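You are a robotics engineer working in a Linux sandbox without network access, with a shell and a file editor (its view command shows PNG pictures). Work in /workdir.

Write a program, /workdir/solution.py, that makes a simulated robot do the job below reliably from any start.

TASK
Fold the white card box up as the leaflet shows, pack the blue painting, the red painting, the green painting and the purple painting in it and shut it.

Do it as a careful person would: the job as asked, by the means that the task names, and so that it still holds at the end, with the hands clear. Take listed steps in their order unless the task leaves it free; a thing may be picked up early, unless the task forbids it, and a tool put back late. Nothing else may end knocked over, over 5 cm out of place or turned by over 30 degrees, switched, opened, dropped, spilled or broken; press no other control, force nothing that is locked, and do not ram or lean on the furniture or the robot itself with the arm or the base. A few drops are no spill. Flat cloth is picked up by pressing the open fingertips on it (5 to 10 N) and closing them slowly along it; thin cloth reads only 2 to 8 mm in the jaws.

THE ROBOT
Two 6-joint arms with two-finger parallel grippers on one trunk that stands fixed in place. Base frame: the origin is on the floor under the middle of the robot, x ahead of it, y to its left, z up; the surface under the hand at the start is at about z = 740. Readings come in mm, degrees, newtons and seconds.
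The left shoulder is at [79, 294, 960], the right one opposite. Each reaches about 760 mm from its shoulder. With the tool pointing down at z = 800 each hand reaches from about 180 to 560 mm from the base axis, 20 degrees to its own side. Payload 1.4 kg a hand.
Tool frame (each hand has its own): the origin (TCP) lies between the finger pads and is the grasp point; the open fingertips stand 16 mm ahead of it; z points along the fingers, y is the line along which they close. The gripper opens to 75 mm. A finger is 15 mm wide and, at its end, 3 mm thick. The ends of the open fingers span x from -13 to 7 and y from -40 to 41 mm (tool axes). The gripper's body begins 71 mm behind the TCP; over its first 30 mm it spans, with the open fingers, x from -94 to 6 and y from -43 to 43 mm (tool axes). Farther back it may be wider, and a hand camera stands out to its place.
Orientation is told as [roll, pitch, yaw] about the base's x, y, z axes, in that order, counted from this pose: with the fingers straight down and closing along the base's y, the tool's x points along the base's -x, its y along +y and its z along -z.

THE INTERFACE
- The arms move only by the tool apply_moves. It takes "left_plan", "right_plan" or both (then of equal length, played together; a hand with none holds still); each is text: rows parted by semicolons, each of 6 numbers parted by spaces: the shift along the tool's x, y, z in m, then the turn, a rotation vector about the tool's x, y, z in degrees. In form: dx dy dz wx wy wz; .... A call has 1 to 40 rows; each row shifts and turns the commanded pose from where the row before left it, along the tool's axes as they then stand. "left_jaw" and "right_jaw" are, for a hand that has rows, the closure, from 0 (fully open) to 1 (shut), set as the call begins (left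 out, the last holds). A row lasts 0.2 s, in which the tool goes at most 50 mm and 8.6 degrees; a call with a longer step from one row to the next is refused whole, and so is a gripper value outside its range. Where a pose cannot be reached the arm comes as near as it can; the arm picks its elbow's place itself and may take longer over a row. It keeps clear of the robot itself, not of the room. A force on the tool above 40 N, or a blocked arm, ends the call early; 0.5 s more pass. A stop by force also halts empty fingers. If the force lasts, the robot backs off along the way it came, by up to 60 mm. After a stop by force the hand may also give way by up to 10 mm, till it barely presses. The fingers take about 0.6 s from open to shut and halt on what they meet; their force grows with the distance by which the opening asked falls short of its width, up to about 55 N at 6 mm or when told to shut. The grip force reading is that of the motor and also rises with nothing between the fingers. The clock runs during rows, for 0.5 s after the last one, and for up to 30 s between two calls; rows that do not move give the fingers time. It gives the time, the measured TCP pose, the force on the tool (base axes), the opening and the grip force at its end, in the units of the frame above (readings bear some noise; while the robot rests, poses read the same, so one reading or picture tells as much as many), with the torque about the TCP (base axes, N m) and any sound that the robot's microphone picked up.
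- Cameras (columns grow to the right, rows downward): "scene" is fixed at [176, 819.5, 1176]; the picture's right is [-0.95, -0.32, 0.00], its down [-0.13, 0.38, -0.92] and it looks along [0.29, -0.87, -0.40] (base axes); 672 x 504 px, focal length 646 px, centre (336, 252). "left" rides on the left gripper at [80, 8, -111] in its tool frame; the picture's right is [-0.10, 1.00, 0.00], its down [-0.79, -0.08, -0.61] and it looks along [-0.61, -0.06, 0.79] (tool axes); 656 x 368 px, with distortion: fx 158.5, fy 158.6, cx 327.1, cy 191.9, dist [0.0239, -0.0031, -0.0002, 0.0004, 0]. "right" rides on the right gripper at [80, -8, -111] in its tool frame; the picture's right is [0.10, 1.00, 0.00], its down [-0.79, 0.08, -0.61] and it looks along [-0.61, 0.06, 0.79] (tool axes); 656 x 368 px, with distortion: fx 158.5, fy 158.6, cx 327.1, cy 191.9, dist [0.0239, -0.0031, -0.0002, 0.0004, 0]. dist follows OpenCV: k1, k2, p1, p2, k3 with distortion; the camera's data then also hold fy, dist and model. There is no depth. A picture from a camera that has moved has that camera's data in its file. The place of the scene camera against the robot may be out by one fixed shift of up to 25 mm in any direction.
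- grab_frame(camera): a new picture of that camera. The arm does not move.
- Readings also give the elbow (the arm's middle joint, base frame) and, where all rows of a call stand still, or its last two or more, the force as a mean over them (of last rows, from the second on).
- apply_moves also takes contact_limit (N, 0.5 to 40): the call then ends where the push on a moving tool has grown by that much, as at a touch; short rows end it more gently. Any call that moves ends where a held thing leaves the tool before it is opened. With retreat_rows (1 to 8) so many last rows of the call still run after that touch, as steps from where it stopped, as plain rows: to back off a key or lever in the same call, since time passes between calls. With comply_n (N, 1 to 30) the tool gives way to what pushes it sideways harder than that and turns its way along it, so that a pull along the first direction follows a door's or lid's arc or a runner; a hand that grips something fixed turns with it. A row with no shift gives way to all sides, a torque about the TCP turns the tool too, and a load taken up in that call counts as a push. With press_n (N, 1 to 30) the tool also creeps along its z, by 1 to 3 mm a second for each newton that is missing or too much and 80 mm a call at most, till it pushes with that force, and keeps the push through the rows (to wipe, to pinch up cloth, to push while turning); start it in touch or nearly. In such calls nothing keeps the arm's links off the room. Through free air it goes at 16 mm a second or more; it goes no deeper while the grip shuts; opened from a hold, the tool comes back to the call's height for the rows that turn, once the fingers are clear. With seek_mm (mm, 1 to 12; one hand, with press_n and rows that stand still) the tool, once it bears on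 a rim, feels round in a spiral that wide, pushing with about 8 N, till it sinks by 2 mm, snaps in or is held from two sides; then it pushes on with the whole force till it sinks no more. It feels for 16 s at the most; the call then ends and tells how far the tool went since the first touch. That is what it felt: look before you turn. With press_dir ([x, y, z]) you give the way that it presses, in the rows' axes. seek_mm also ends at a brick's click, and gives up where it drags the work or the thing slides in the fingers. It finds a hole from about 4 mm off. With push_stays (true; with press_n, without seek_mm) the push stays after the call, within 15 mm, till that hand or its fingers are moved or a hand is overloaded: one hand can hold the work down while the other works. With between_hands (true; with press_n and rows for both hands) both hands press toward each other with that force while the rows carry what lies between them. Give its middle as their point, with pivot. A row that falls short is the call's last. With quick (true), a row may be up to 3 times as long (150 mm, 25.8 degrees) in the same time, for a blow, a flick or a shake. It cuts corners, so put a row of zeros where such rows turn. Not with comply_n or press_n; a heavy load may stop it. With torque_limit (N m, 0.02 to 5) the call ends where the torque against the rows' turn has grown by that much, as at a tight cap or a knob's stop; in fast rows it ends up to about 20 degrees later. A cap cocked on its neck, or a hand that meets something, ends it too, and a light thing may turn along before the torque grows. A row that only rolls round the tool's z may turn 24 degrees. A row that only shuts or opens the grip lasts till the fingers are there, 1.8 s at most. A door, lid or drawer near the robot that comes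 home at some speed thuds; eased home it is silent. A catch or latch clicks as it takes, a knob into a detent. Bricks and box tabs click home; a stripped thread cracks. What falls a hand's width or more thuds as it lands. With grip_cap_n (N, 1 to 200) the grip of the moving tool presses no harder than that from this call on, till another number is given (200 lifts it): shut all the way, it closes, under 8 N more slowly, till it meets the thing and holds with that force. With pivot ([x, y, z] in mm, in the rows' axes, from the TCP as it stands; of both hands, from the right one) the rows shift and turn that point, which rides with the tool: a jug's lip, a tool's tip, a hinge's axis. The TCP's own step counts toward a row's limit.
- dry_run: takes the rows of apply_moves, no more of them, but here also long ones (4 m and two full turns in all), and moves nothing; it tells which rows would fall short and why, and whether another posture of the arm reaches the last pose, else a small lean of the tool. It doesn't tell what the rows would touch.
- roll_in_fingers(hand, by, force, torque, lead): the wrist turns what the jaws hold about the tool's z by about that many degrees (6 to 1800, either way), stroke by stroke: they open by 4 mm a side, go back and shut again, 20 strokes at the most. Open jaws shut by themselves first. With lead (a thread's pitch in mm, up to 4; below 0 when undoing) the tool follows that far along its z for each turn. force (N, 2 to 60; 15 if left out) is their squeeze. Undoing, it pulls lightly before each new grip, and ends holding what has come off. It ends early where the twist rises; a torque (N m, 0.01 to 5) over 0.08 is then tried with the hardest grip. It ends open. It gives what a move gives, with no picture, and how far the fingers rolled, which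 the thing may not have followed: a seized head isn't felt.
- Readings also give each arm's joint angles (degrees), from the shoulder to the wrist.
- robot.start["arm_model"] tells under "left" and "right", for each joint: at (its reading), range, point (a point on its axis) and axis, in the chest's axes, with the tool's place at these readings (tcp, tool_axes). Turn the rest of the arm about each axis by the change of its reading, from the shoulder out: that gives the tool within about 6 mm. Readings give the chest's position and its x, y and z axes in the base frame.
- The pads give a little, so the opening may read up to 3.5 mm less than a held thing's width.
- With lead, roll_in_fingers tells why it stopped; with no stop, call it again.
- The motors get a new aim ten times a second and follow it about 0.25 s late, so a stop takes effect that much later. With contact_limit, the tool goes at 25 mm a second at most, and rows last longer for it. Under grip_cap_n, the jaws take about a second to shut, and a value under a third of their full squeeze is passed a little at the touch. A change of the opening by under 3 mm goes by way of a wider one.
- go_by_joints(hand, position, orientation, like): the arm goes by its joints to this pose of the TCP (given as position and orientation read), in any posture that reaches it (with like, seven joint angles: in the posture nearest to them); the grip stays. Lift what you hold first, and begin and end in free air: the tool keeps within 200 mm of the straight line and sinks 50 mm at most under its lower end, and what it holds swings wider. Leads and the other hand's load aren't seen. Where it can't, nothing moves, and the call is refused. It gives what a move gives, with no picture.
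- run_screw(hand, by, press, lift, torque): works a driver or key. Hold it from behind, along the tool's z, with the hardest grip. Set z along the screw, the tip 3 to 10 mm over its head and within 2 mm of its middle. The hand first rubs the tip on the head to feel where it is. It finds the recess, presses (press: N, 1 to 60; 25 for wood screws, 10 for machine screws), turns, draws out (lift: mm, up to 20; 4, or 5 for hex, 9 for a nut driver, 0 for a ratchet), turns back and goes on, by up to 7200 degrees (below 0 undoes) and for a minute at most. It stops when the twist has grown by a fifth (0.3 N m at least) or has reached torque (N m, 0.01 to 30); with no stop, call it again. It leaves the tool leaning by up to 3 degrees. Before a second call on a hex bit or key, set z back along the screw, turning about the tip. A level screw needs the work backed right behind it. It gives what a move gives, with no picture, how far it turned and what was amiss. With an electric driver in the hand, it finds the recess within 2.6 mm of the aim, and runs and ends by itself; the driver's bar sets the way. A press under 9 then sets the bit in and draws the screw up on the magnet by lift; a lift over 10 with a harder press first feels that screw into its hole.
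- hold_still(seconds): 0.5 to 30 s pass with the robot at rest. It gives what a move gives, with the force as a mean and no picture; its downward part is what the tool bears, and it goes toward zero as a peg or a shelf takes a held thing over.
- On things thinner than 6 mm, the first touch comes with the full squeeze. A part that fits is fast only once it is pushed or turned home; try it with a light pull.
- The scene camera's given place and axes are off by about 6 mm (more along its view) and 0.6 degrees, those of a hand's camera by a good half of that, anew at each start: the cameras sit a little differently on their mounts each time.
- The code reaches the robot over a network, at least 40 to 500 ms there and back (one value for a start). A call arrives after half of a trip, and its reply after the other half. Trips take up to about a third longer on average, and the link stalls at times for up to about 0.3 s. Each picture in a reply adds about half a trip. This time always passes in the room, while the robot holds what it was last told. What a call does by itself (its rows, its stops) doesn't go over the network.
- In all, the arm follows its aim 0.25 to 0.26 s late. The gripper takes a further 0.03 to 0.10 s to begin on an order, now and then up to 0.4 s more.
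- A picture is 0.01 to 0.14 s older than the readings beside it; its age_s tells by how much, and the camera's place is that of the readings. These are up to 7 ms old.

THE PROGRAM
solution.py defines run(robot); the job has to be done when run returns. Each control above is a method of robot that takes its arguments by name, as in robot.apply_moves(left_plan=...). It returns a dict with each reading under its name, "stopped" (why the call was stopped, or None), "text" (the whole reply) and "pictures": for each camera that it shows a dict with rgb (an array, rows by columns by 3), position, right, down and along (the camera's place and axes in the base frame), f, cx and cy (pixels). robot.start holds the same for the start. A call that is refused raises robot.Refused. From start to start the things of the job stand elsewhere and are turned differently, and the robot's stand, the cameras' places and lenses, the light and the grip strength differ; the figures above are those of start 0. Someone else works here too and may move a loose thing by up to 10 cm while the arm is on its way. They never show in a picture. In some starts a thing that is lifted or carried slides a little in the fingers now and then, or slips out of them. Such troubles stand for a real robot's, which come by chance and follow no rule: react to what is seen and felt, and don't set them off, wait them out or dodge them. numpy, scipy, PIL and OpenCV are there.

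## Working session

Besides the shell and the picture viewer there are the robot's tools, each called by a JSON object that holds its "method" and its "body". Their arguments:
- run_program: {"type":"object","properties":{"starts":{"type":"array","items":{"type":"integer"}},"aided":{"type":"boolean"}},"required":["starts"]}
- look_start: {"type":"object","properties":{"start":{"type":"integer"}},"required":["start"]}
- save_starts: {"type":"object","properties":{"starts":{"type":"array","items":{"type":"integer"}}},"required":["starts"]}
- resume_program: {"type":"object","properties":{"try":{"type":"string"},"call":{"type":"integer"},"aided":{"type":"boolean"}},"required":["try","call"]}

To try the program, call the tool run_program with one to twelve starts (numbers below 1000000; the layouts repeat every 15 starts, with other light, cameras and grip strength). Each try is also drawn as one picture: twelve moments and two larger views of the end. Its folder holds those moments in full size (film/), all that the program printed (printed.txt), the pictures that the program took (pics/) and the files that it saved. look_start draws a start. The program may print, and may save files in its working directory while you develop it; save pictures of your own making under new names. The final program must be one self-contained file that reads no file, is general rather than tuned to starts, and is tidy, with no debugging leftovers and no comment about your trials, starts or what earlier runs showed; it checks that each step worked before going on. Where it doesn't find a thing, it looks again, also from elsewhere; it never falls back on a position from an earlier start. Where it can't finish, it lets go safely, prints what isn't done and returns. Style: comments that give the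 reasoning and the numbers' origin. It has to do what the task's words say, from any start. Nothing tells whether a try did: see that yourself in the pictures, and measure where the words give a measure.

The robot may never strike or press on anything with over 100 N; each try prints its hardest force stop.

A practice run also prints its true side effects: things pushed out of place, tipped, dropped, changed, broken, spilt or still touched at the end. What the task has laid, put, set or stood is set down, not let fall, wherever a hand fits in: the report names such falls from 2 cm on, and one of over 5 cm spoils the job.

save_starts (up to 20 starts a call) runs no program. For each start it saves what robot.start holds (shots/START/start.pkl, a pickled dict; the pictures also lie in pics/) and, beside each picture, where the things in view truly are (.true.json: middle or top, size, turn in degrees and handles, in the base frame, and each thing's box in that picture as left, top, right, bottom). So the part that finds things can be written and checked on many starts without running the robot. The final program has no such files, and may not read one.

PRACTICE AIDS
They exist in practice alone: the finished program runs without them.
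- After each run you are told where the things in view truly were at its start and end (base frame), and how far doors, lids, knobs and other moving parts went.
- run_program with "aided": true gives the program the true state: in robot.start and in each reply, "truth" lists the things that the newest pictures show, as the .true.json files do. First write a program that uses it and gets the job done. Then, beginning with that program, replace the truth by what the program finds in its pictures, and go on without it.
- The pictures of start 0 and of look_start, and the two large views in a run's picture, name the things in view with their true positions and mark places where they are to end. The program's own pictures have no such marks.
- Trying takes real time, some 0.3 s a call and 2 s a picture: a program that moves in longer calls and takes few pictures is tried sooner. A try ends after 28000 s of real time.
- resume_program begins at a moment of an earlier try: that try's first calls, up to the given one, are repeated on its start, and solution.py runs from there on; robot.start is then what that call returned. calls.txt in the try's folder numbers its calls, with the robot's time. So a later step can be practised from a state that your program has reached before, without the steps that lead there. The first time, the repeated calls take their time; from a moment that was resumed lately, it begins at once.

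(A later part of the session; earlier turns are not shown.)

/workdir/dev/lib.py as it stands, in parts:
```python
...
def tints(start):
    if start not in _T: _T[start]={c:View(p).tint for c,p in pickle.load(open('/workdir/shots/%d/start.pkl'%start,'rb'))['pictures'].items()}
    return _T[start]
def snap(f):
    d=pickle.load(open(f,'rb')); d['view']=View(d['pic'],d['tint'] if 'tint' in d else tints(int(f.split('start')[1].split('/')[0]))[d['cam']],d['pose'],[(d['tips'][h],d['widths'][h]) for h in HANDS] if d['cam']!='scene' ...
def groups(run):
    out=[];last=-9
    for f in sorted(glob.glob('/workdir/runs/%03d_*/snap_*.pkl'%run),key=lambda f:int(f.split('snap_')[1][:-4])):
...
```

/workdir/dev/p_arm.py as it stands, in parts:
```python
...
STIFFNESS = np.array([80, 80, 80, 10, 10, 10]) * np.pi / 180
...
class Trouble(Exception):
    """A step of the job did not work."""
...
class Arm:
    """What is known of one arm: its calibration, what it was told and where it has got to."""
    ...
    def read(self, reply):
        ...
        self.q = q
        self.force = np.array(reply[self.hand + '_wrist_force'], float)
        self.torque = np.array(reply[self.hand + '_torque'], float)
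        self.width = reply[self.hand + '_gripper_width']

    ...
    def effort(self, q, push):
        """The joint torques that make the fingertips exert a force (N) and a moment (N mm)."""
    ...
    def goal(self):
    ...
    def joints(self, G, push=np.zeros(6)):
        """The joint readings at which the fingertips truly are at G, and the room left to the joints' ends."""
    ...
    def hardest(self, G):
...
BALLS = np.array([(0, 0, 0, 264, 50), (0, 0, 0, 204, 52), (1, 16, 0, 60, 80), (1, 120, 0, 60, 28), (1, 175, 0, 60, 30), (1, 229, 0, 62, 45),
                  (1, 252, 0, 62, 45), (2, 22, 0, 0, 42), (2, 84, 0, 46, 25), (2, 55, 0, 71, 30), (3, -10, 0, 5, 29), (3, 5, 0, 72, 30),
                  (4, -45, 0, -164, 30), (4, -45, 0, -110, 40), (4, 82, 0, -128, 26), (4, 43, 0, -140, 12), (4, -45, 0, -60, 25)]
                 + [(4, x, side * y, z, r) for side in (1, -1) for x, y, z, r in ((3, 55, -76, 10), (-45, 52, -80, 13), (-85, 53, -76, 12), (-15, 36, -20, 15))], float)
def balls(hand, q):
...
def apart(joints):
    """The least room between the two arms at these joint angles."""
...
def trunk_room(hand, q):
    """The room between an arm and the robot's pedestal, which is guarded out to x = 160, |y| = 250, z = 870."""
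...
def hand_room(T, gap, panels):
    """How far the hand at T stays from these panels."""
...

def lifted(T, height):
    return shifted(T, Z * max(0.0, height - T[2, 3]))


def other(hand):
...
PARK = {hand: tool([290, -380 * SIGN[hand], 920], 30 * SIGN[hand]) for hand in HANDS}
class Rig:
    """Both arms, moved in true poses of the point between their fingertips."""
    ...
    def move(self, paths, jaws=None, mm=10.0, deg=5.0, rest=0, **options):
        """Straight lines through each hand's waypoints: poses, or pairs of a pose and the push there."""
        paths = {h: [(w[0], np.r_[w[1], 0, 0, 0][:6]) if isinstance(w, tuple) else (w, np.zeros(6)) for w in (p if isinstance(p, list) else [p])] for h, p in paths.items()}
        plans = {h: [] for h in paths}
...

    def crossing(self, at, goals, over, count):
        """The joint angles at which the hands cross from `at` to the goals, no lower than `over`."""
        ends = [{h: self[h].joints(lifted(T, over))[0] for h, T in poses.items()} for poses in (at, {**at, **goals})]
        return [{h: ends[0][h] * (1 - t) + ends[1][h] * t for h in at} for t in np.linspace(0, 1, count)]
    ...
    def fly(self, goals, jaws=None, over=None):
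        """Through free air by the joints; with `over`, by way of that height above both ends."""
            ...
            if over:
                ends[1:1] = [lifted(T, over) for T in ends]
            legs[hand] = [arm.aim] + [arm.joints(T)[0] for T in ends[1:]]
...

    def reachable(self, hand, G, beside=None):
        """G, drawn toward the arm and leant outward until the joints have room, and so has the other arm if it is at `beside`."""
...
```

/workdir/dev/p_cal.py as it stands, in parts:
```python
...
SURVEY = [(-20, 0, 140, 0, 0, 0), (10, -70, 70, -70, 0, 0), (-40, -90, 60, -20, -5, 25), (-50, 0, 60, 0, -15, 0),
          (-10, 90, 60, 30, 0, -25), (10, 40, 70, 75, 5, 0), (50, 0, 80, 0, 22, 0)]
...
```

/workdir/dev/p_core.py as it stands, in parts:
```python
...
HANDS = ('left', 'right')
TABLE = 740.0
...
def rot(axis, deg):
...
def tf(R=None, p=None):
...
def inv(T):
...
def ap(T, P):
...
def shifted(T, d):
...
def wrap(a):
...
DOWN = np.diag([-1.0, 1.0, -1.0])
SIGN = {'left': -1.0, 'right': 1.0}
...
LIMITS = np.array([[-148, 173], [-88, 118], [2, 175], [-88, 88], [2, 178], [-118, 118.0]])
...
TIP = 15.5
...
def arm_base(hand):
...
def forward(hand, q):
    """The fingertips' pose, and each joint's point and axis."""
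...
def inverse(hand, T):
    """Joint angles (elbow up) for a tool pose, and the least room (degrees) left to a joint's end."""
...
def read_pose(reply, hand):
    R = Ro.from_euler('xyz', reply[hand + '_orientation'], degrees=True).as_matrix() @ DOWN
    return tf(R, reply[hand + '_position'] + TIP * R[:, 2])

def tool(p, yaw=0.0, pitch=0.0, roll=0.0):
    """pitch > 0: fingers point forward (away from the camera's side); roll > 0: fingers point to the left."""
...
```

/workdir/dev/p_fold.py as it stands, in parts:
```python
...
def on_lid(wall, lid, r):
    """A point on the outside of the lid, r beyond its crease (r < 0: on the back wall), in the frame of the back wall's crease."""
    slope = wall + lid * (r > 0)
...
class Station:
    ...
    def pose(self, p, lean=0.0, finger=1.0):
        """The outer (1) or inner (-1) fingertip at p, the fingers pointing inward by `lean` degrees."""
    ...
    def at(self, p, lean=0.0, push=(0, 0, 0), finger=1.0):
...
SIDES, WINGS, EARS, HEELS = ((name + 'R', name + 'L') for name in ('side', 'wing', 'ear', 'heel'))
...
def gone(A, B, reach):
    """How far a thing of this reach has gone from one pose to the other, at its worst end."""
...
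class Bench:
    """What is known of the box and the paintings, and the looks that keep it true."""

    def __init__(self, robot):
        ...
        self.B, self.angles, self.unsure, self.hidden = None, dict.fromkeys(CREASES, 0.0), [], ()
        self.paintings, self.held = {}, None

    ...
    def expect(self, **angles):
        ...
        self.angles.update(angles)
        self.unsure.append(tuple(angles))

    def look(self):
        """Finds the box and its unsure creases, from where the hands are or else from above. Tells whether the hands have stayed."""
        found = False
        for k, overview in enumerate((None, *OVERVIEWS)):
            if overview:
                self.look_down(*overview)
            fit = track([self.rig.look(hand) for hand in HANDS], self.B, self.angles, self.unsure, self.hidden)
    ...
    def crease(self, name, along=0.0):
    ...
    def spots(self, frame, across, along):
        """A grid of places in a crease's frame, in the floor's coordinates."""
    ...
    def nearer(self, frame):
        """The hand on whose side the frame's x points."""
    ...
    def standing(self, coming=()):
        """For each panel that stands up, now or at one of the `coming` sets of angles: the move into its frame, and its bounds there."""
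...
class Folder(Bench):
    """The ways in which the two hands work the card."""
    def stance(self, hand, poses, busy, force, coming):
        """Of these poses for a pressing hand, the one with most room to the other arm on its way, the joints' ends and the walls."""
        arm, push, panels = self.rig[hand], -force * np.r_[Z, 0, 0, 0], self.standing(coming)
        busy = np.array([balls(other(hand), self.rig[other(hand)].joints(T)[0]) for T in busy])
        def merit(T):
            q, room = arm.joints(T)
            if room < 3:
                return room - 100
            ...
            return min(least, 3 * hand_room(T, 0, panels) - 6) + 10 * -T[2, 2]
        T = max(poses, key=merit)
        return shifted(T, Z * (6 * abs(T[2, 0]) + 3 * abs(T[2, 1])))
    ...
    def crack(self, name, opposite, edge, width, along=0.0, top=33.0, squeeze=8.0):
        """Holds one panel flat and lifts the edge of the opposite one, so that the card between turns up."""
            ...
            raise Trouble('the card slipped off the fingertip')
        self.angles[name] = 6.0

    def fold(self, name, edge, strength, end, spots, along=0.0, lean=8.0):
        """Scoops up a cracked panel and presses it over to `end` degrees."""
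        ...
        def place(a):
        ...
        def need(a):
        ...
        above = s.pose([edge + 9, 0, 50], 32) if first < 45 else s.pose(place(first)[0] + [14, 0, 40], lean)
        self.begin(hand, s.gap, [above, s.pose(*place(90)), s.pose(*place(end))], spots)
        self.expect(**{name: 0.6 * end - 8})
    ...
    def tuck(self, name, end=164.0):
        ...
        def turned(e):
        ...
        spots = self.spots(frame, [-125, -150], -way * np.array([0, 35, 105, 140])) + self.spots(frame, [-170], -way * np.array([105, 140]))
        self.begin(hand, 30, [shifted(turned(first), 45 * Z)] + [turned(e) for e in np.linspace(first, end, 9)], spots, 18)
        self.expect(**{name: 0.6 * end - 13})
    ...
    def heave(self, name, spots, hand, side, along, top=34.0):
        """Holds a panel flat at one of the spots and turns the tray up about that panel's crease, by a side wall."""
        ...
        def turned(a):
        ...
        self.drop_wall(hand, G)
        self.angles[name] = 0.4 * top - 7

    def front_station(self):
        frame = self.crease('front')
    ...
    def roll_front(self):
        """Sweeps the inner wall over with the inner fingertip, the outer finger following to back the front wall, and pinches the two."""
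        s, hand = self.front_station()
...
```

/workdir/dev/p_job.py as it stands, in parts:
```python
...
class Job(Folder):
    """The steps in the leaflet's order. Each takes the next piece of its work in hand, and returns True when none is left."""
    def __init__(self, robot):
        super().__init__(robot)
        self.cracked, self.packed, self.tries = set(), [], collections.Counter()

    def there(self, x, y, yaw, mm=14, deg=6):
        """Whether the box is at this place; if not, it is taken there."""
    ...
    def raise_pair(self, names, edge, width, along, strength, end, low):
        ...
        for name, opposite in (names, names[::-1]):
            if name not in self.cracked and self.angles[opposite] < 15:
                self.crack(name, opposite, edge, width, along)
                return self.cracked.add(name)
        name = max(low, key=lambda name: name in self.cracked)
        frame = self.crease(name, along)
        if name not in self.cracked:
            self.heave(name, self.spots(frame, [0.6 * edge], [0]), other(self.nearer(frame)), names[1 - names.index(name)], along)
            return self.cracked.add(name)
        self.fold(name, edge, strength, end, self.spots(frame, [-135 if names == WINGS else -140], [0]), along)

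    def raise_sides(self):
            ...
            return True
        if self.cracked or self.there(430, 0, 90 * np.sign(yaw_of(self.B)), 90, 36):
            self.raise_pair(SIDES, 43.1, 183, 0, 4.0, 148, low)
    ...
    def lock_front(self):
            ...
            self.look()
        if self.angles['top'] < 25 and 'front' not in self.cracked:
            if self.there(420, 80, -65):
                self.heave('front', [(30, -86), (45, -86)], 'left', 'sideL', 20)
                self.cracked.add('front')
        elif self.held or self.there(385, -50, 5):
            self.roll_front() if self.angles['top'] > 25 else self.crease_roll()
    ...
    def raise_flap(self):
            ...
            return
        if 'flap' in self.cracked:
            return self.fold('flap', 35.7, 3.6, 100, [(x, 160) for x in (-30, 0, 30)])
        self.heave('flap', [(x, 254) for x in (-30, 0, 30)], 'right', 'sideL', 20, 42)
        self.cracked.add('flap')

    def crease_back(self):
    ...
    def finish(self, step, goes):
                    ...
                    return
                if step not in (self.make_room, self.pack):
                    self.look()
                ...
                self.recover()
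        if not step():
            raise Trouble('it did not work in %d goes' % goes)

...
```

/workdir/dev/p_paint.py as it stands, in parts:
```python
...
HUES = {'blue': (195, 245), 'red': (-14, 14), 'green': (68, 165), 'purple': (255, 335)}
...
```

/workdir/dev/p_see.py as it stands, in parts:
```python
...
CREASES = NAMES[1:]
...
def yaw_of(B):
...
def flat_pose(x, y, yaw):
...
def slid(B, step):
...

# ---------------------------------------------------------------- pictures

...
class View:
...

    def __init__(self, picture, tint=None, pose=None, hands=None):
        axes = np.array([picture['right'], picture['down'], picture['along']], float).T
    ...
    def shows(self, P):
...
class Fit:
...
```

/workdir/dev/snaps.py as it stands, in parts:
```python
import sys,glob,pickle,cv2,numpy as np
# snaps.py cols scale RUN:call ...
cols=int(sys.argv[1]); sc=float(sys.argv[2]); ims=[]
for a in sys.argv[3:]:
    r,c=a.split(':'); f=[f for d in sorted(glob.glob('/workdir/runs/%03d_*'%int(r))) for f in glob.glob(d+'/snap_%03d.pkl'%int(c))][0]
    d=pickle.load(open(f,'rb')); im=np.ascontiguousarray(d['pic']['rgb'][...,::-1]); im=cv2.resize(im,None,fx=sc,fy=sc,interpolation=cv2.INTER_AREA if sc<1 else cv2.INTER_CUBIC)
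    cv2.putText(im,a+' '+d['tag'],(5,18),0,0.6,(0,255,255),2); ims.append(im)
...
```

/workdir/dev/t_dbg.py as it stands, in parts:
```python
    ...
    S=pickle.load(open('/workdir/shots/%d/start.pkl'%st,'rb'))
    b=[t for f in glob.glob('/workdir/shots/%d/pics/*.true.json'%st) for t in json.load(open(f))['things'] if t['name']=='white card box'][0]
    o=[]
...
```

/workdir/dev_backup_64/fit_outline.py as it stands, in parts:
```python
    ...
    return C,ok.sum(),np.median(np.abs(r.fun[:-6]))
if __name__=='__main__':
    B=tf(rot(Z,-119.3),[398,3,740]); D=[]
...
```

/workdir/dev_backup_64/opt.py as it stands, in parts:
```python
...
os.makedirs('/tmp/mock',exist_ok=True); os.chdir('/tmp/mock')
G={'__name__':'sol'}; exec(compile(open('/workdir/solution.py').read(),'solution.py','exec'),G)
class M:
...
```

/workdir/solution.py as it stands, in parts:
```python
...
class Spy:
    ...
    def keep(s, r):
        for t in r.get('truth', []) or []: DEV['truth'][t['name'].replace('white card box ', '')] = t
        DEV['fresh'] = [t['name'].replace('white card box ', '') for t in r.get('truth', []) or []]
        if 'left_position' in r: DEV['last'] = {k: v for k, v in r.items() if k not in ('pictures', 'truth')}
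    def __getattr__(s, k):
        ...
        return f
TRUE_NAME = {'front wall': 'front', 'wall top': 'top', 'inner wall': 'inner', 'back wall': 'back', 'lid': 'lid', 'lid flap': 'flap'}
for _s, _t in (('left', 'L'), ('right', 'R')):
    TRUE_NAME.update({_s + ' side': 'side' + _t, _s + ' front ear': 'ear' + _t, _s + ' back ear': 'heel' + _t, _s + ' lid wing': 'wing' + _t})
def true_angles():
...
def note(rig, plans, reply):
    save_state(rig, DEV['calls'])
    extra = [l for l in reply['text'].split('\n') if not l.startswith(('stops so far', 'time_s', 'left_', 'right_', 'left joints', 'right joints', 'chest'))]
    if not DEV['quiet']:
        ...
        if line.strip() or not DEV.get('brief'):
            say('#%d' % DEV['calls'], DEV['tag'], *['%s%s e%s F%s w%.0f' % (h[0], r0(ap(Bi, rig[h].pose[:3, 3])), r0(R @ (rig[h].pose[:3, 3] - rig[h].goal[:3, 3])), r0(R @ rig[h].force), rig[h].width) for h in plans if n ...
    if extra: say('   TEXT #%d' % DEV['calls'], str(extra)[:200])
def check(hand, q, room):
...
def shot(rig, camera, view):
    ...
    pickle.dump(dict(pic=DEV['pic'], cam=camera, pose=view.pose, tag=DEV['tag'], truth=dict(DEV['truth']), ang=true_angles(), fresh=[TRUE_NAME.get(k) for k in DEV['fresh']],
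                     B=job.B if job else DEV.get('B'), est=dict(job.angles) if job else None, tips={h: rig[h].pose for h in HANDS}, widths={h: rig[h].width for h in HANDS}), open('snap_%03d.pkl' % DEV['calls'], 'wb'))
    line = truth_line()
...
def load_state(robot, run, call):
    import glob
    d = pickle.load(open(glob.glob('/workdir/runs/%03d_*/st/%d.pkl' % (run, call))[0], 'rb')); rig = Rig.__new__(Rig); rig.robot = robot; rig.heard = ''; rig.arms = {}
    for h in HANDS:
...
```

```bash
cd /workdir; df -h . | tail -1; du -sh runs; ls runs/054_start13/pics | head -30 | tr '\n' ' '; ls runs/054_start13/ | head -30 | tr '\n' ' '; ls runs/064_start13/pics | head -8| tr '\n' ' '; ls runs/064_start13/ | head -8 | tr '\n' ' '; head -3 runs/054_start13/calls.txt | cut -c1-200; nproc; free -g
```

```text
/dev/vda        252G  2.9G   79G   4% /
1.2G	runs
000_left.json 000_left.png 000_right.json 000_right.png 000_scene.json 000_scene.png 004_left.json 004_left.png 006_left.json 006_left.png 009_left.json 009_left.png 011_left.json 011_left.png 014_left.json 014_left.png 016_left.json 016_left.png 019_left.json 019_left.png 023_right.json 023_right.png 025_right.json 025_right.png 028_right.json 028_right.png 030_right.json 030_right.png 033_right.json 033_right.png calls.txt film film.png log.txt pics printed.txt snap_003.pkl snap_005.pkl snap_007.pkl snap_009.pkl snap_011.pkl snap_013.pkl snap_015.pkl snap_018.pkl snap_020.pkl snap_022.pkl snap_024.pkl snap_026.pkl snap_028.pkl snap_030.pkl snap_031.pkl snap_033.pkl snap_034.pkl snap_044.pkl snap_045.pkl snap_056.pkl snap_057.pkl snap_067.pkl snap_068.pkl snap_078.pkl 543_scene.json 543_scene.png 544_scene.json 544_scene.png 546_left.json 546_left.png 547_scene.json 547_scene.png calls.txt film film.png log.txt pics printed.txt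 snap_483.pkl snap_485.pkl 1 2.8 s apply_moves
2 5.4 s apply_moves
3 5.6 s grab_frame
2
               total        used        free      shared  buff/cache   available
Mem:               3           0           3           0           0           3
Swap:              0           0           0
```

```bash
cd /workdir/dev; python3 - <<'E'
s=open('p_fold.py').read()
s=s.replace("self.paintings, self.held = {}, None","self.paintings, self.held, self.cracked, self.tries = {}, None, set(), collections.Counter()")
s=s.replace('''        self.unsure.append(tuple(angles))
''','''        self.unsure.append(tuple(angles))
        self.tries.update(list(angles))
        self.cracked -= set(angles)

    def gapes(self, name):
        """Whether a fingertip fits under the panel's edge."""
        return name in self.cracked or self.angles[name] > 10
''')
s=s.replace("        self.angles[name] = 6.0\n","        self.angles[name] = 6.0\n        self.cracked.add(name)\n")
s=s.replace("        self.angles[name] = 0.4 * top - 7\n","        self.angles[name] = 0.4 * top - 7\n        self.cracked.add(name)\n")
open('p_fold.py','w').write(s)
s=open('p_job.py').read()
s=s.replace("self.cracked, self.packed, self.tries = set(), [], collections.Counter()","self.packed = []")
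s=s.replace('''            if name not in self.cracked and self.angles[opposite] < 15:
                self.crack(name, opposite, edge, width, along)
                return self.cracked.add(name)
        name = max(low, key=lambda name: name in self.cracked)
        frame = self.crease(name, along)
        if name not in self.cracked:
            self.heave(name, self.spots(frame, [0.6 * edge], [0]), other(self.nearer(frame)), names[1 - names.index(name)], along)
            return self.cracked.add(name)
        self.fold(name, edge, strength, end, self.spots(frame, [-135 if names == WINGS else -140], [0]), along)
''','''            if not self.gapes(name) and self.angles[opposite] < 15:
                return self.crack(name, opposite, edge, width, along)
        name = max(low, key=self.gapes)
        frame = self.crease(name, along)
        if self.gapes(name):
            self.fold(name, edge, strength, end, self.spots(frame, [48 - width], [0]), along)
        else:
            self.heave(name, self.spots(frame, [0.6 * edge], [0]), other(self.nearer(frame)), names[1 - names.index(name)], along)
''').replace("[48 - width]","[-48 - width / 2]")
s=s.replace("if self.cracked or self.there(430","if any(map(self.gapes, SIDES)) or self.there(430")
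s=s.replace("if self.angles['top'] < 25 and 'front' not in self.cracked:","if not self.gapes('front') and self.angles['top'] < 25:").replace("                self.cracked.add('front')\n","")
s=s.replace("if 'flap' in self.cracked:","if self.gapes('flap'):").replace("        self.cracked.add('flap')\n","")
s=s.replace("if step not in (self.make_room, self.pack):","if step != self.make_room:").replace('''        if not step():
            raise Trouble('it did not work in %d goes' % goes)''','''        raise Trouble('it did not work in %d goes' % goes)''')
open('p_job.py','w').write(s)
s=open('lib.py').read()
s=s.replace("d=pickle.load(open(f,'rb')); d['view']","d=pickle.load(open(f,'rb'))\n    if 'png' in d['pic']: d['pic']['rgb']=cv2.imdecode(d['pic']['png'],1)\n    d['view']")
open('lib.py','w').write(s)
s=open('snaps.py').read()
s=s.replace("r,c=a.split(':'); f=[f for d in sorted(glob.glob('/workdir/runs/%03d_*'%int(r)))","r,c=a.split(':'); f=[f for d in sorted(glob.glob('/workdir/runs/%03d_*'%int(r)))").replace("im=np.ascontiguousarray(d['pic']['rgb'][...,::-1])","im=np.ascontiguousarray((cv2.imdecode(d['pic']['png'],1) if 'png' in d['pic'] else d['pic']['rgb'])[...,::-1])")
open('snaps.py','w').write(s)
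E
cat > p_dev.py <<'E'


import pickle, os, re, time, glob, traceback
np.set_printoptions(precision=1, suppress=True, linewidth=250)
LOG = open('log.txt', 'w')
DEV = {'truth': {}, 'calls': 0, 'tag': '', 'job': None, 'fresh': [], 'last': {}, 't': 0}
def say(*a):
    print(re.sub(r'\[ +', '[', re.sub(r' +', ' ', ' '.join(str(round(x, 2) if isinstance(x, float) else x) for x in a))), file=LOG, flush=True)
_print = print
def print(*a, **k):
    if 'file' in k: return _print(*a, **k)
    say('!!', *a); _print(*a)
class Spy:
    def __init__(s, robot):
        s.r = robot; s.start = robot.start; s.Refused = robot.Refused; s.keep(robot.start)
    def keep(s, r):
        for t in r.get('truth', []) or []: DEV['truth'][t['name'].replace('white card box ', '')] = t
        DEV['fresh'] = [t['name'].replace('white card box ', '') for t in r.get('truth', []) or []]
        if 'left_position' in r: DEV['last'] = r; DEV['t'] = r['time_s']
    def __getattr__(s, k):
        def f(**kw):
            r = getattr(s.r, k)(**kw); DEV['calls'] += 1; s.keep(r)
            if k == 'grab_frame': DEV['pic'] = r['pictures'][kw['camera']]
            return r
        return f
TRUE_NAME = {'front wall': 'front', 'wall top': 'top', 'inner wall': 'inner', 'back wall': 'back', 'lid': 'lid', 'lid flap': 'flap'}
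for _s, _t in (('left', 'L'), ('right', 'R')):
    TRUE_NAME.update({_s + ' side': 'side' + _t, _s + ' front ear': 'ear' + _t, _s + ' back ear': 'heel' + _t, _s + ' lid wing': 'wing' + _t})
def true_angles():
    return {TRUE_NAME[k]: t['now'] for k, t in DEV['truth'].items() if 'now' in t and k in TRUE_NAME}
def true_box():
    b = DEV['truth']['white card box']; return tf(rot(Z, b['yaw']), [*b['centre'][:2], TABLE])
def truth_line():
    if 'white card box' not in DEV['truth']: return ''
    seen, out = DEV.setdefault('shown', {}), []
    for k, v in true_angles().items():
        if abs(seen.get(k, 0) - v) >= 0.9: seen[k] = v; out.append('%s=%.0f' % (k, v))
    for k, b in DEV['truth'].items():
        if k == 'white card box' or 'painting' in k:
            v = np.r_[b['centre'], b['yaw'], b['tilt']]
            if np.abs(v - seen.get(k, 0)).max() > (1.9 if k[0] == 'w' else 4): seen[k] = v; out.append('%s(%.0f %.0f %.0f y%.0f t%.0f)' % (k.split()[-1 if k[0] == 'w' else 0], *v))
    return ' '.join(out)
def wrap_method(cls, name):
    def deco(f):
        old = getattr(cls, name); setattr(cls, name, lambda self, *a, **k: f(old, self, *a, **k))
    return deco
r0 = lambda v: np.round(v).astype(int)
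def clearance(rig, qs):
    cmd = {h: q + rig[h].effort(q, p) / STIFFNESS for h, (q, p) in qs.items()}; qs = {h: v[0] for h, v in qs.items()}
    cam = min(ap(forward(h, qs[h])[0], [(105, 0, -108), (-94, 43, -71), (-94, -43, -71)])[:, 2].min() for h in HANDS) - TABLE
    return min(apart(qs), apart(cmd)), cam, min(trunk_room(h, Q[h]) for h in HANDS for Q in (qs, cmd)), min((np.minimum(Q[h] - LIMITS[:, 0], LIMITS[:, 1] - Q[h])).min() for h in HANDS for Q in (qs, cmd)), min(Q[h][2] - 28.8 for h in HANDS for Q in (qs, cmd))
@wrap_method(Rig, 'play')
def _(old, rig, plans, jaws=None, **o):
    job = DEV['job']
    if DEV.get('mock'):
        n = max(len(p) for p in plans.values())
        g = np.min([clearance(rig, {h: plans[h][min(i, len(plans[h]) - 1)] if h in plans else (rig[h].aim, rig[h].push) for h in HANDS}) for i in list(range(0, n, 2)) + [n - 1]], 0)
        M = DEV.setdefault('min', {}); M[DEV['tag']] = np.minimum(g, M.get(DEV['tag'], 999))
    try: return old(rig, plans, jaws, **o)
    finally:
        Bi = inv(job.B if job.B is not None else np.eye(4)); R = Bi[:3, :3]
        say('#%d' % DEV['calls'], DEV['tag'], *['%s%s e%s F%s w%.0f' % (h[0], r0(ap(Bi, rig[h].pose[:3, 3])), r0(R @ (rig[h].pose[:3, 3] - rig[h].goal[:3, 3])), r0(R @ rig[h].force), rig[h].width) for h in plans if not (job.held and job.held[0] == h and len(plans) > 1)], truth_line())
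        extra = [l for l in DEV['last']['text'].split('\n') if l and not l.startswith(('stops so far', 'time_s', 'left_', 'right_', 'left joints', 'right joints', 'chest'))]
        if extra: say('   TEXT #%d' % DEV['calls'], str(extra)[:260])
@wrap_method(Rig, 'look')
def _(old, rig, hand):
    view, job = old(rig, hand), DEV['job']
    if not DEV.get('mock'):
        pic = {k: v for k, v in DEV['pic'].items() if k != 'rgb'}; pic['png'] = cv2.imencode('.png', np.asarray(DEV['pic']['rgb']))[1]
        pickle.dump(dict(pic=pic, cam=hand, pose=view.pose, tint=view.tint, tag=DEV['tag'], truth=dict(DEV['truth']), ang=true_angles(), B=job.B, est=dict(job.angles), unsure=list(job.unsure), hidden=job.hidden,
                         links=rig[hand].links, tips={h: rig[h].pose for h in HANDS}, widths={h: rig[h].width for h in HANDS}), open('snap_%03d.pkl' % DEV['calls'], 'wb'))
        line = truth_line()
        if line: say('#%d pic' % DEV['calls'], line)
    return view
_track, _solve, _find_painting = track, solve_arms, find_painting
def track(views, B, angles, unsure=(), fixed=()):
    t = time.process_time(); fit = _track(views, B, angles, unsure, fixed); T = true_angles()
    err = '' if 'white card box' not in DEV['truth'] else 'err %s %.1f' % (fit.B[:2, 3] - true_box()[:2, 3], wrap(yaw_of(fit.B) - yaw_of(true_box())))
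    say('#%d LOOK %d %.2f d%.1f %.1fs move %.1f' % (DEV['calls'], fit.found, fit.share, fit.doubt, time.process_time() - t, gone(B, fit.B, 150)), err,
        *['%s%s=%.0f(%s)' % (n, '' if fit.shows(n) else '?', fit.angles[n], '%.0f' % T[n] if n in T else '') for n in CREASES if any(n in g for g in unsure) or (n in T and abs(T[n] - fit.angles[n]) > 6) or (not T and abs(fit.angles[n] - angles[n]) > 3)])
    return fit
def solve_arms(rig, B, sightings):
    B, misses = _solve(rig, B, sightings)
    if len(sightings) > 12: say('CAL', len(sightings), misses, B[:2, 3], yaw_of(B))
    return B, misses
def find_painting(view, colour, *a):
    q, P = _find_painting(view, colour, *a); t = DEV['truth'].get(colour + ' painting')
    if q > 0.3 or a: say('#%d PAINT %s %.2f' % (DEV['calls'], colour, q), '' if P is None else '%s %.0f' % (r0(P[:3, 3]), yaw_of(P)), '' if t is None or P is None else 'err %s %.0f' % (P[:2, 3] - t['centre'][:2], wrap(2 * (yaw_of(P) - t['yaw'])) / 2))
    return q, P
def save_state():
    os.makedirs('st', exist_ok=True); job = DEV['job']
    pickle.dump(dict(arms={h: job.rig[h].__dict__ for h in HANDS}, truth=DEV['truth'], step=DEV.get('step'), job={k: v for k, v in job.__dict__.items() if k != 'rig'}), open('st/%d.pkl' % DEV['calls'], 'wb'))
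for _n in 'calibrate crack fold tuck carry drag heave crease_roll roll_front raise_back shut shift_painting recover'.split():
    @wrap_method(Job, _n)
    def _(old, job, *a, _n=_n, **k):
        if _n != 'recover' and not DEV.get('depth'): save_state()
        DEV['tag'] = _n + (':' + a[0] if a and isinstance(a[0], str) else '') + (':%d,%d,%d' % (*a[0][:2, 3], yaw_of(a[0])) if _n in ('carry', 'drag') else '')
        say('== #%d t%.0f cpu%.0f' % (DEV['calls'], DEV['t'], time.process_time()), DEV['tag']); DEV['tag'] = DEV['tag'][:12] if not DEV.get('mock') else DEV['tag']; DEV['depth'] = DEV.get('depth', 0) + 1
        try: return old(job, *a, **k)
        except Moved: say('   MOVED'); raise
        finally: DEV['depth'] -= 1
@wrap_method(Job, '__init__')
def _(old, job, robot):
    DEV['job'] = job
    if not DEV.get('resume'): return old(job, robot)
    d = pickle.load(open(glob.glob('/workdir/runs/%03d_*/st/%d.pkl' % DEV['resume'])[0], 'rb'))
    rig = job.rig = Rig.__new__(Rig); rig.robot = robot; rig.heard = ''; rig.arms = {}
    for h in HANDS: rig.arms[h] = Arm.__new__(Arm); rig.arms[h].__dict__.update(d['arms'][h])
    job.__dict__.update(d['job']); DEV['truth'] = {**d['truth'], **DEV['truth']}; DEV['calls'] = DEV['resume'][1]; DEV['skip'] = d['step']
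class Halt(Exception): pass
@wrap_method(Job, 'finish')
def _(old, job, step, goes):
    if DEV.get('skip') not in (None, step.__name__): return
    DEV['skip'], DEV['step'] = None, step.__name__
    old(job, step, goes); say('== DONE', step.__name__, '#%d' % DEV['calls'])
    if DEV.get('until') == step.__name__: raise Halt
_run = run
def run(robot):
    try: _run(Spy(robot))
    except Halt: pass
    except Exception: say(traceback.format_exc()); raise
    say('END t%.0f cpu%.0f' % (DEV['t'], time.process_time()), {k: round(v) for k, v in true_angles().items()})
E
cat > mk.sh <<'E'
#!/bin/bash
# mk.sh [python lines]: dev build; mk.sh final: plain build
cd /workdir/dev; cat p_core.py p_see.py p_paint.py p_arm.py p_cal.py p_fold.py p_lid.py p_job.py > ../solution.py
if [ "$1" != final ]; then cat p_dev.py >> ../solution.py; for l in "$@"; do echo "$l" >> ../solution.py; done; fi; python3 -m py_compile ../solution.py
E
cat > mock.py <<'E'
# offline: runs solution.py against a robot that lands exactly on its aim, with perfect eyes; prints the least clearances
import os,sys,pickle,glob,json,time,numpy as np
st=int(sys.argv[1]); os.makedirs('/tmp/mock%d'%st,exist_ok=True); os.chdir('/tmp/mock%d'%st)
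G={'__name__':'sol'}; exec(compile(open('/workdir/solution.py').read(),'solution.py','exec'),G); globals().update({k:v for k,v in G.items() if k not in ('__name__',)})
T={t['name']:t for f in glob.glob('/workdir/shots/%d/pics/*.true.json'%st) for t in json.load(open(f))['things']}
off=[float(v) for v in sys.argv[3:6]] or [0,0,0]
tp=lambda n: slid(flat_pose(*T[n]['centre'][:2],T[n]['yaw']),off if n[0]=='w' else [0,0,0])
class M:
    Refused=RuntimeError
    start=pickle.load(open('/workdir/shots/%d/start.pkl'%st,'rb')); w={'left':75,'right':75}; t=0
    def rep(s):
        rig=DEV['job'].rig; r={'time_s':s.t,'text':'click','stopped':None,'pictures':s.start['pictures']}
        for h in HANDS:
            P=forward(h,rig[h].aim)[0]
            r[h+'_position']=P[:3,3]-TIP*P[:3,2]; r[h+'_orientation']=Ro.from_matrix(P[:3,:3]@DOWN).as_euler('xyz',degrees=True)
            r[h+'_wrist_force']=-rig[h].push[:3]; r[h+'_torque']=[0,0,0]; r[h+'_gripper_width']=max(s.w[h],46*DEV['tag'].startswith('shift'))
        return r
    def apply_moves(s,**k):
        s.t+=0.5+0.2*max(len(k.get(h+'_plan','').split(';')) for h in HANDS)
        for h in s.w:
            if h+'_jaw' in k: s.w[h]=75*(1-k[h+'_jaw'])
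        return s.rep()
    def grab_frame(s,camera): return s.rep()
    def go_by_joints(s,**k): return s.rep()
DEV['mock']=True
def look(job): job.unsure=[]; return True
Bench.look=look
def fake_survey(rig,B):
    for hand, postures in (('left', SURVEY), ('right', SURVEY), ('left', SURVEY[:1])):
        s, middle = SIGN[hand], ap(B, [0, 10, 0]); R = rot(Z, np.degrees(np.arctan2(*(middle - arm_base(hand))[1::-1])))
        rig.fly({other(hand): PARK[other(hand)]})
        for ahead, aside, height, turn, pitch, roll in postures: rig.fly({hand: rig.reachable(hand, tf(R, middle) @ tool([ahead, s * aside, height], s * turn, pitch, s * roll), PARK[other(hand)])})
def cal(job):
    DEV['tag']='cal'; job.B=tp('white card box'); fake_survey(job.rig,job.B); job.paintings={c:tp(c+' painting') for c in HUES}
Job.calibrate=cal
def sight(job,hand,colour,P,within): job.paintings[colour]=P; return P
Folder.sight=sight
if len(sys.argv)>2 and sys.argv[2]!='-': DEV['until']=sys.argv[2]
t=time.time(); G['run'](M())
bad=[(k,v) for k,v in DEV.get('min',{}).items() if os.environ.get('ALL') or v[0]<12 or v[1]<12 or v[2]<10 or v[3]<2 or v[4]<0]
print=_print
print('start',st,'sim %.0f cpu %.0f'%(DEV['t'],time.time()-t),'; '.join('%s h%.0f t%.0f tr%.0f j%.0f r%.0f'%(k,*v) for k,v in bad))
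E
./mk.sh; ALL=1 python3 mock.py 13 | tr ';' '\n'
```

```text
The box is folded, packed and shut.
start 13 sim 942 cpu 43 cal h49 t104 tr96 j4 r11
 shift_painting:red h197 t77 tr116 j8 r15
 shift_painting:purple h275 t72 tr131 j20 r23
 shift_painting:green h275 t40 tr116 j14 r10
 shift_painting:blue h280 t77 tr144 j23 r30
 crack:sideR h71 t73 tr118 j18 r30
 crack:sideL h14 t71 tr105 j19 r43
 fold:sideR h34 t21 tr89 j19 r56
 fold:sideL h8 t49 tr129 j28 r39
 carry:450,50,-122 h45 t91 tr116 j23 r40
 tuck:earR h6 t85 tr47 j23 r37
 tuck:heelR h5 t83 tr54 j10 r37
 carry:450,-50,-58 h91 t107 tr104 j23 r36
 tuck:earL h6 t85 tr47 j23 r37
 tuck:heelL h6 t75 tr105 j10 r37
 carry:420,80,-65 h84 t91 tr120 j23 r45
 heave:front h7 t54 tr28 j23 r70
 carry:385,-50,5 h32 t81 tr79 j23 r32
 crease_roll h47 t26 tr99 j23 r32
 roll_front h28 t26 tr99 j35 r60
 carry:310,0,-90 h33 t90 tr30 j11 r14
 crack:wingR h61 t76 tr77 j10 r13
 crack:wingL h61 t76 tr134 j17 r20
 fold:wingR h13 t51 tr123 j17 r16
 fold:wingL h5 t54 tr123 j25 r16
 carry:430,-180,18 h42 t90 tr46 j12 r16
 heave:flap h49 t47 tr74 j11 r15
 fold:flap h-3 t22 tr62 j15 r43
 raise_back h25 t20 tr49 j15 r43
 carry:420,0,-90 h171 t93 tr95 j-13 r-16
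 carry:400,-40,0 h275 t80 tr116 j20 r28
 shut h16 t46 tr119 j20 r21
```

```bash
cd /workdir/dev; python3 - <<'E'
s=open('p_dev.py').read()
s=s.replace("    try: return old(rig, plans, jaws, **o)\n","        if g[0] < 12 or g[3] < 2 or g[2] < 10: say('   CLOSE', g, DEV['tag'], [f.name + ':%d' % f.lineno for f in traceback.extract_stack()[-6:-2]])\n    try: return old(rig, plans, jaws, **o)\n")
open('p_dev.py','w').write(s)
E
./mk.sh; python3 mock.py 13 >/dev/null; grep CLOSE /tmp/mock13/log.txt | cut -c1-150
```

```text
 CLOSE [8.8 49.3 139.9 34.3 39.4] fold:sideL ['fold:1284', 'sweep:1220', 'work:1208', 'move:819']
 CLOSE [7.6 49.2 139.3 35. 39.2] fold:sideL ['fold:1284', 'sweep:1220', 'work:1208', 'move:819']
 CLOSE [10.8 85. 50.3 30.5 42.8] tuck:earR ['<lambda>:1770', '_:1825', 'tuck:1309', 'move:819']
 CLOSE [11.1 85. 95.8 45. 42.8] tuck:earR ['<lambda>:1770', '_:1825', 'tuck:1310', 'move:819']
 CLOSE [5.6 122.9 119.2 33.3 36.6] tuck:earR ['_:1825', 'tuck:1312', 'let_go:1158', 'move:819']
 CLOSE [5.4 146.3 119.2 22.7 36.6] tuck:heelR ['approach:1108', 'travel:1061', 'travel:843', 'fly:863']
 CLOSE [10.8 85. 50.3 30.5 42.8] tuck:earL ['<lambda>:1770', '_:1825', 'tuck:1309', 'move:819']
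 CLOSE [11.1 85. 95.8 45. 42.8] tuck:earL ['<lambda>:1770', '_:1825', 'tuck:1310', 'move:819']
 CLOSE [5.6 122.9 119.2 33.3 36.6] tuck:earL ['_:1825', 'tuck:1312', 'let_go:1158', 'move:819']
 CLOSE [5.6 146.3 119.2 22.7 36.6] tuck:heelL ['approach:1108', 'travel:1061', 'travel:843', 'fly:863']
 CLOSE [6.9 90. 78.1 34.7 74.9] heave:front ['_:1825', 'heave:1375', 'let_go:1158', 'move:819']
 CLOSE [8.4 91.1 78.2 34.7 74.2] heave:front ['<lambda>:1770', '_:1825', 'heave:1376', 'move:819']
 CLOSE [6.7 54.1 133.1 30.1 16.2] fold:wingL ['fold:1284', 'sweep:1220', 'work:1208', 'move:819']
 CLOSE [5.2 54.1 130.6 30.6 16.1] fold:wingL ['fold:1284', 'sweep:1220', 'work:1208', 'move:819']
 CLOSE [5.5 54. 122.9 31. 16.1] fold:wingL ['_:1825', 'fold:1286', 'work:1208', 'move:819']
 CLOSE [5.9 54. 125.4 26.2 16.3] fold:wingL ['_:1825', 'fold:1289', 'work:1208', 'move:819']
 CLOSE [5.7 22.6 81.4 26.3 45.8] fold:flap ['fold:1284', 'sweep:1220', 'work:1208', 'move:819']
 CLOSE [6.5 22.6 96. 26.3 45.8] fold:flap ['fold:1284', 'sweep:1220', 'work:1208', 'move:819']
 CLOSE [-3.1 22.5 75.1 26.3 45.8] fold:flap ['_:1825', 'fold:1289', 'work:1208', 'move:819']
 CLOSE [-3.1 22.9 98.8 22.9 45.4] fold:flap ['_:1825', 'fold:1290', 'let_go:1157', 'move:819']
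 CLOSE [170.8 129.6 94.7 -13.4 -15.5] carry:420,0,-90 ['approach:1108', 'travel:1061', 'travel:843', 'fly:863']
```

```bash
cd /workdir/dev; python3 - <<'E'
s=open('p_fold.py').read()
old=s[s.index("        arm, push, panels = self.rig[hand], -force"):s.index("        T = max(poses, key=merit)")]
new='''        arm, worker, push, panels = self.rig[hand], self.rig[other(hand)], -force * np.r_[Z, 0, 0, 0], self.standing(coming)
        busy = [(worker.joints(T)[0], effort) for T, effort in map(waypoint, busy)]
        busy = np.vstack([balls(worker.hand, q + share * worker.effort(q, effort) / STIFFNESS) for q, effort in busy for share in {0, effort.any()}])
        radii = BALLS[:, 4:] + np.resize(BALLS[:, 4], len(busy))

        def merit(T):
            q, room = arm.joints(T)
            if room < 3:
                return room - 100
            told, (raised, spare) = q + arm.effort(q, push) / STIFFNESS, arm.joints(shifted(T, 70 * Z))
            gaps = [(cdist(balls(hand, j), busy) - radii).min() for j in (q, told, raised)]
            room = min(room, spare, inverse(hand, forward(hand, told)[0])[1])
            least = min(*gaps, 3 * room, trunk_room(hand, told), trunk_room(hand, raised), 45, 25 + 100 * (arm.hardest(T) / force - 1))
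            return min(least, 3 * hand_room(T, 0, panels) - 6) + 10 * -T[2, 2]
'''
s=s.replace(old,new)
s=s.replace("[above, s.pose(*place(90)), s.pose(*place(end))], spots)","[above, s.at(*place(90), need(90)), s.at(*place(end), 1.5 * need(end)), s.pose(place(0.45 * end)[0] + [10, 0, 40], lean)], spots)")
s=s.replace("[turned(e) for e in np.linspace(first, end, 9)], spots, 18)","[turned(e) for e in np.linspace(first, end, 9)] + [turned(92) @ tf(None, -50 * Z)], spots, 18)")
open('p_fold.py','w').write(s)
s=open('p_arm.py').read()
s=s.replace("[(w[0], np.r_[w[1], 0, 0, 0][:6]) if isinstance(w, tuple) else (w, np.zeros(6)) for w in (p if isinstance(p, list) else [p])]","[waypoint(w) for w in (p if isinstance(p, list) else [p])]")
s=s.replace('''def lifted(T, height):
    return shifted(T, Z * max(0.0, height - T[2, 3]))
''','''def waypoint(w):
    """A pose, or a pose with a force or with a force and a moment, as (pose, push)."""
    return (w[0], np.r_[w[1], 0, 0, 0][:6]) if isinstance(w, tuple) else (w, np.zeros(6))
''')
s=s.replace("self[h].joints(lifted(T, over))[0]","self[h].joints(self.lifted(h, T, over))[0]").replace("[lifted(T, over) for T in ends]","[self.lifted(hand, T, over) for T in ends]")
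s=s.replace('''    def crossing(self''','''    def lifted(self, hand, T, height):
        return T if T[2, 3] >= height else self.reachable(hand, shifted(T, Z * (height - T[2, 3])), room=0)

    def crossing(self''')
s=s.replace("def reachable(self, hand, G, beside=None):","def reachable(self, hand, G, beside=None, room=5):").replace('''            q, room = arm.joints(T)
            if room >= 5 and''','''            q, spare = arm.joints(T)
            if spare >= room and''')
open('p_arm.py','w').write(s)
E
./mk.sh; export OMP_NUM_THREADS=1 OPENBLAS_NUM_THREADS=1; seq 0 14 | xargs -P2 -I{} python3 mock.py {} 2>&1 | cut -c1-600
```

```text
The box is folded, packed and shut.
start 1 sim 935 cpu 47 fold:sideL h-4 t53 tr118 j15 r15; tuck:earR h7 t85 tr47 j23 r16; tuck:earL h6 t85 tr47 j23 r37; tuck:heelL h6 t75 tr105 j10 r37; fold:wingL h5 t54 tr123 j25 r16; fold:flap h10 t25 tr62 j22 r68; carry:420,0,-90 h171 t92 tr95 j0 r8
The box is folded, packed and shut.
start 0 sim 937 cpu 49 crack:sideL h11 t70 tr74 j21 r29; tuck:earR h7 t85 tr47 j23 r16; tuck:earL h6 t85 tr47 j23 r37; tuck:heelL h6 t75 tr105 j10 r37; fold:wingL h5 t54 tr123 j25 r16; fold:flap h10 t25 tr62 j22 r68; carry:420,0,-90 h171 t92 tr95 j0 r8
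The box is folded, packed and shut.
start 3 sim 917 cpu 43 fold:sideL h6 t52 tr155 j28 r43; tuck:earR h7 t85 tr47 j23 r16; tuck:earL h6 t85 tr47 j23 r37; tuck:heelL h6 t75 tr105 j10 r37; fold:wingL h5 t54 tr123 j25 r16; fold:flap h10 t25 tr62 j22 r68; carry:420,0,-90 h171 t92 tr95 j0 r8
The box is folded, packed and shut.
start 2 sim 931 cpu 47 fold:sideL h7 t51 tr113 j38 r46; tuck:earR h7 t85 tr47 j23 r16; tuck:earL h6 t85 tr47 j23 r37; tuck:heelL h6 t75 tr105 j10 r37; fold:wingL h5 t54 tr123 j25 r16; fold:flap h10 t25 tr62 j22 r68; carry:420,0,-90 h171 t92 tr95 j0 r8
The box is folded, packed and shut.
start 5 sim 957 cpu 46 fold:sideL h6 t52 tr155 j28 r43; tuck:earR h9 t85 tr47 j23 r16; tuck:earL h6 t85 tr47 j23 r37; tuck:heelL h6 t75 tr105 j10 r37; fold:wingL h5 t54 tr123 j25 r16; fold:flap h10 t25 tr62 j22 r68; carry:420,0,-90 h171 t92 tr95 j0 r8
The box is folded, packed and shut.
start 4 sim 936 cpu 50 tuck:earR h7 t85 tr47 j23 r16; tuck:earL h6 t85 tr47 j23 r37; tuck:heelL h6 t75 tr105 j10 r37; fold:wingL h5 t54 tr123 j25 r16; fold:flap h10 t25 tr62 j22 r68; carry:420,0,-90 h171 t92 tr95 j0 r8
The box is folded, packed and shut.
start 6 sim 927 cpu 40 crack:sideR h6 t72 tr136 j19 r31; fold:sideL h-4 t51 tr104 j18 r22; tuck:earR h8 t85 tr47 j23 r16; tuck:earL h6 t85 tr47 j23 r37; tuck:heelL h6 t75 tr105 j10 r37; fold:wingL h5 t54 tr123 j25 r16; fold:flap h10 t25 tr62 j22 r68; carry:420,0,-90 h171 t92 tr95 j0 r8
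The box is folded, packed and shut.
start 7 sim 940 cpu 42 fold:sideL h-6 t52 tr73 j24 r41; tuck:earR h7 t85 tr47 j23 r16; tuck:earL h6 t85 tr47 j23 r37; tuck:heelL h6 t75 tr105 j10 r37; fold:wingL h5 t54 tr123 j25 r16; fold:flap h10 t25 tr62 j22 r68; carry:420,0,-90 h171 t92 tr95 j0 r8
The box is folded, packed and shut.
start 8 sim 923 cpu 43 shift_painting:blue h280 t60 tr104 j8 r-0; crack:sideL h1 t75 tr147 j20 r21; fold:sideL h7 t51 tr131 j30 r22; tuck:earR h8 t85 tr47 j23 r16; tuck:earL h6 t85 tr47 j23 r37; tuck:heelL h6 t75 tr105 j10 r37; fold:wingL h5 t54 tr123 j25 r16; fold:flap h10 t25 tr62 j22 r68; carry:420,0,-90 h171 t92 tr95 j0 r8
The box is folded, packed and shut.
start 9 sim 917 cpu 46 crack:sideL h-2 t68 tr113 j26 r13; tuck:earR h7 t85 tr47 j23 r16; tuck:earL h6 t85 tr47 j23 r37; tuck:heelL h6 t75 tr105 j10 r37; fold:wingL h5 t54 tr123 j25 r16; fold:flap h10 t25 tr62 j22 r68; carry:420,0,-90 h171 t92 tr95 j0 r8
The box is folded, packed and shut.
start 10 sim 929 cpu 47 fold:sideL h1 t51 tr106 j31 r48; tuck:earR h7 t85 tr47 j23 r16; tuck:earL h6 t85 tr47 j23 r37; tuck:heelL h6 t75 tr105 j10 r37; fold:wingL h5 t54 tr123 j25 r16; fold:flap h10 t25 tr62 j22 r68; carry:420,0,-90 h171 t92 tr95 j0 r8
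The box is folded, packed and shut.
start 11 sim 920 cpu 60 fold:sideL h3 t51 tr103 j33 r45; tuck:earR h7 t85 tr47 j23 r16; tuck:earL h6 t85 tr47 j23 r37; tuck:heelL h6 t75 tr105 j10 r37; fold:wingL h5 t54 tr123 j25 r16; fold:flap h10 t25 tr62 j22 r68; carry:420,0,-90 h171 t92 tr95 j0 r8
The box is folded, packed and shut.
start 12 sim 933 cpu 61 fold:sideL h7 t51 tr132 j35 r43; tuck:earR h7 t85 tr47 j23 r16; tuck:earL h6 t85 tr47 j23 r37; tuck:heelL h6 t75 tr105 j10 r37; fold:wingL h5 t54 tr123 j25 r16; fold:flap h10 t25 tr62 j22 r68; carry:420,0,-90 h171 t92 tr95 j0 r8
The box is folded, packed and shut.
start 13 sim 939 cpu 55 tuck:earR h7 t85 tr47 j23 r16; tuck:earL h6 t85 tr47 j23 r37; tuck:heelL h6 t75 tr105 j10 r37; fold:wingL h5 t54 tr123 j25 r16; fold:flap h10 t25 tr62 j22 r68; carry:420,0,-90 h171 t92 tr95 j0 r8
The box is folded, packed and shut.
start 14 sim 929 cpu 36 fold:sideL h6 t52 tr85 j35 r51; tuck:earR h7 t85 tr47 j23 r16; tuck:earL h6 t85 tr47 j23 r37; tuck:heelL h6 t75 tr105 j10 r37; fold:wingL h5 t54 tr123 j25 r16; fold:flap h10 t25 tr62 j22 r68; carry:420,0,-90 h171 t92 tr95 j0 r8
```

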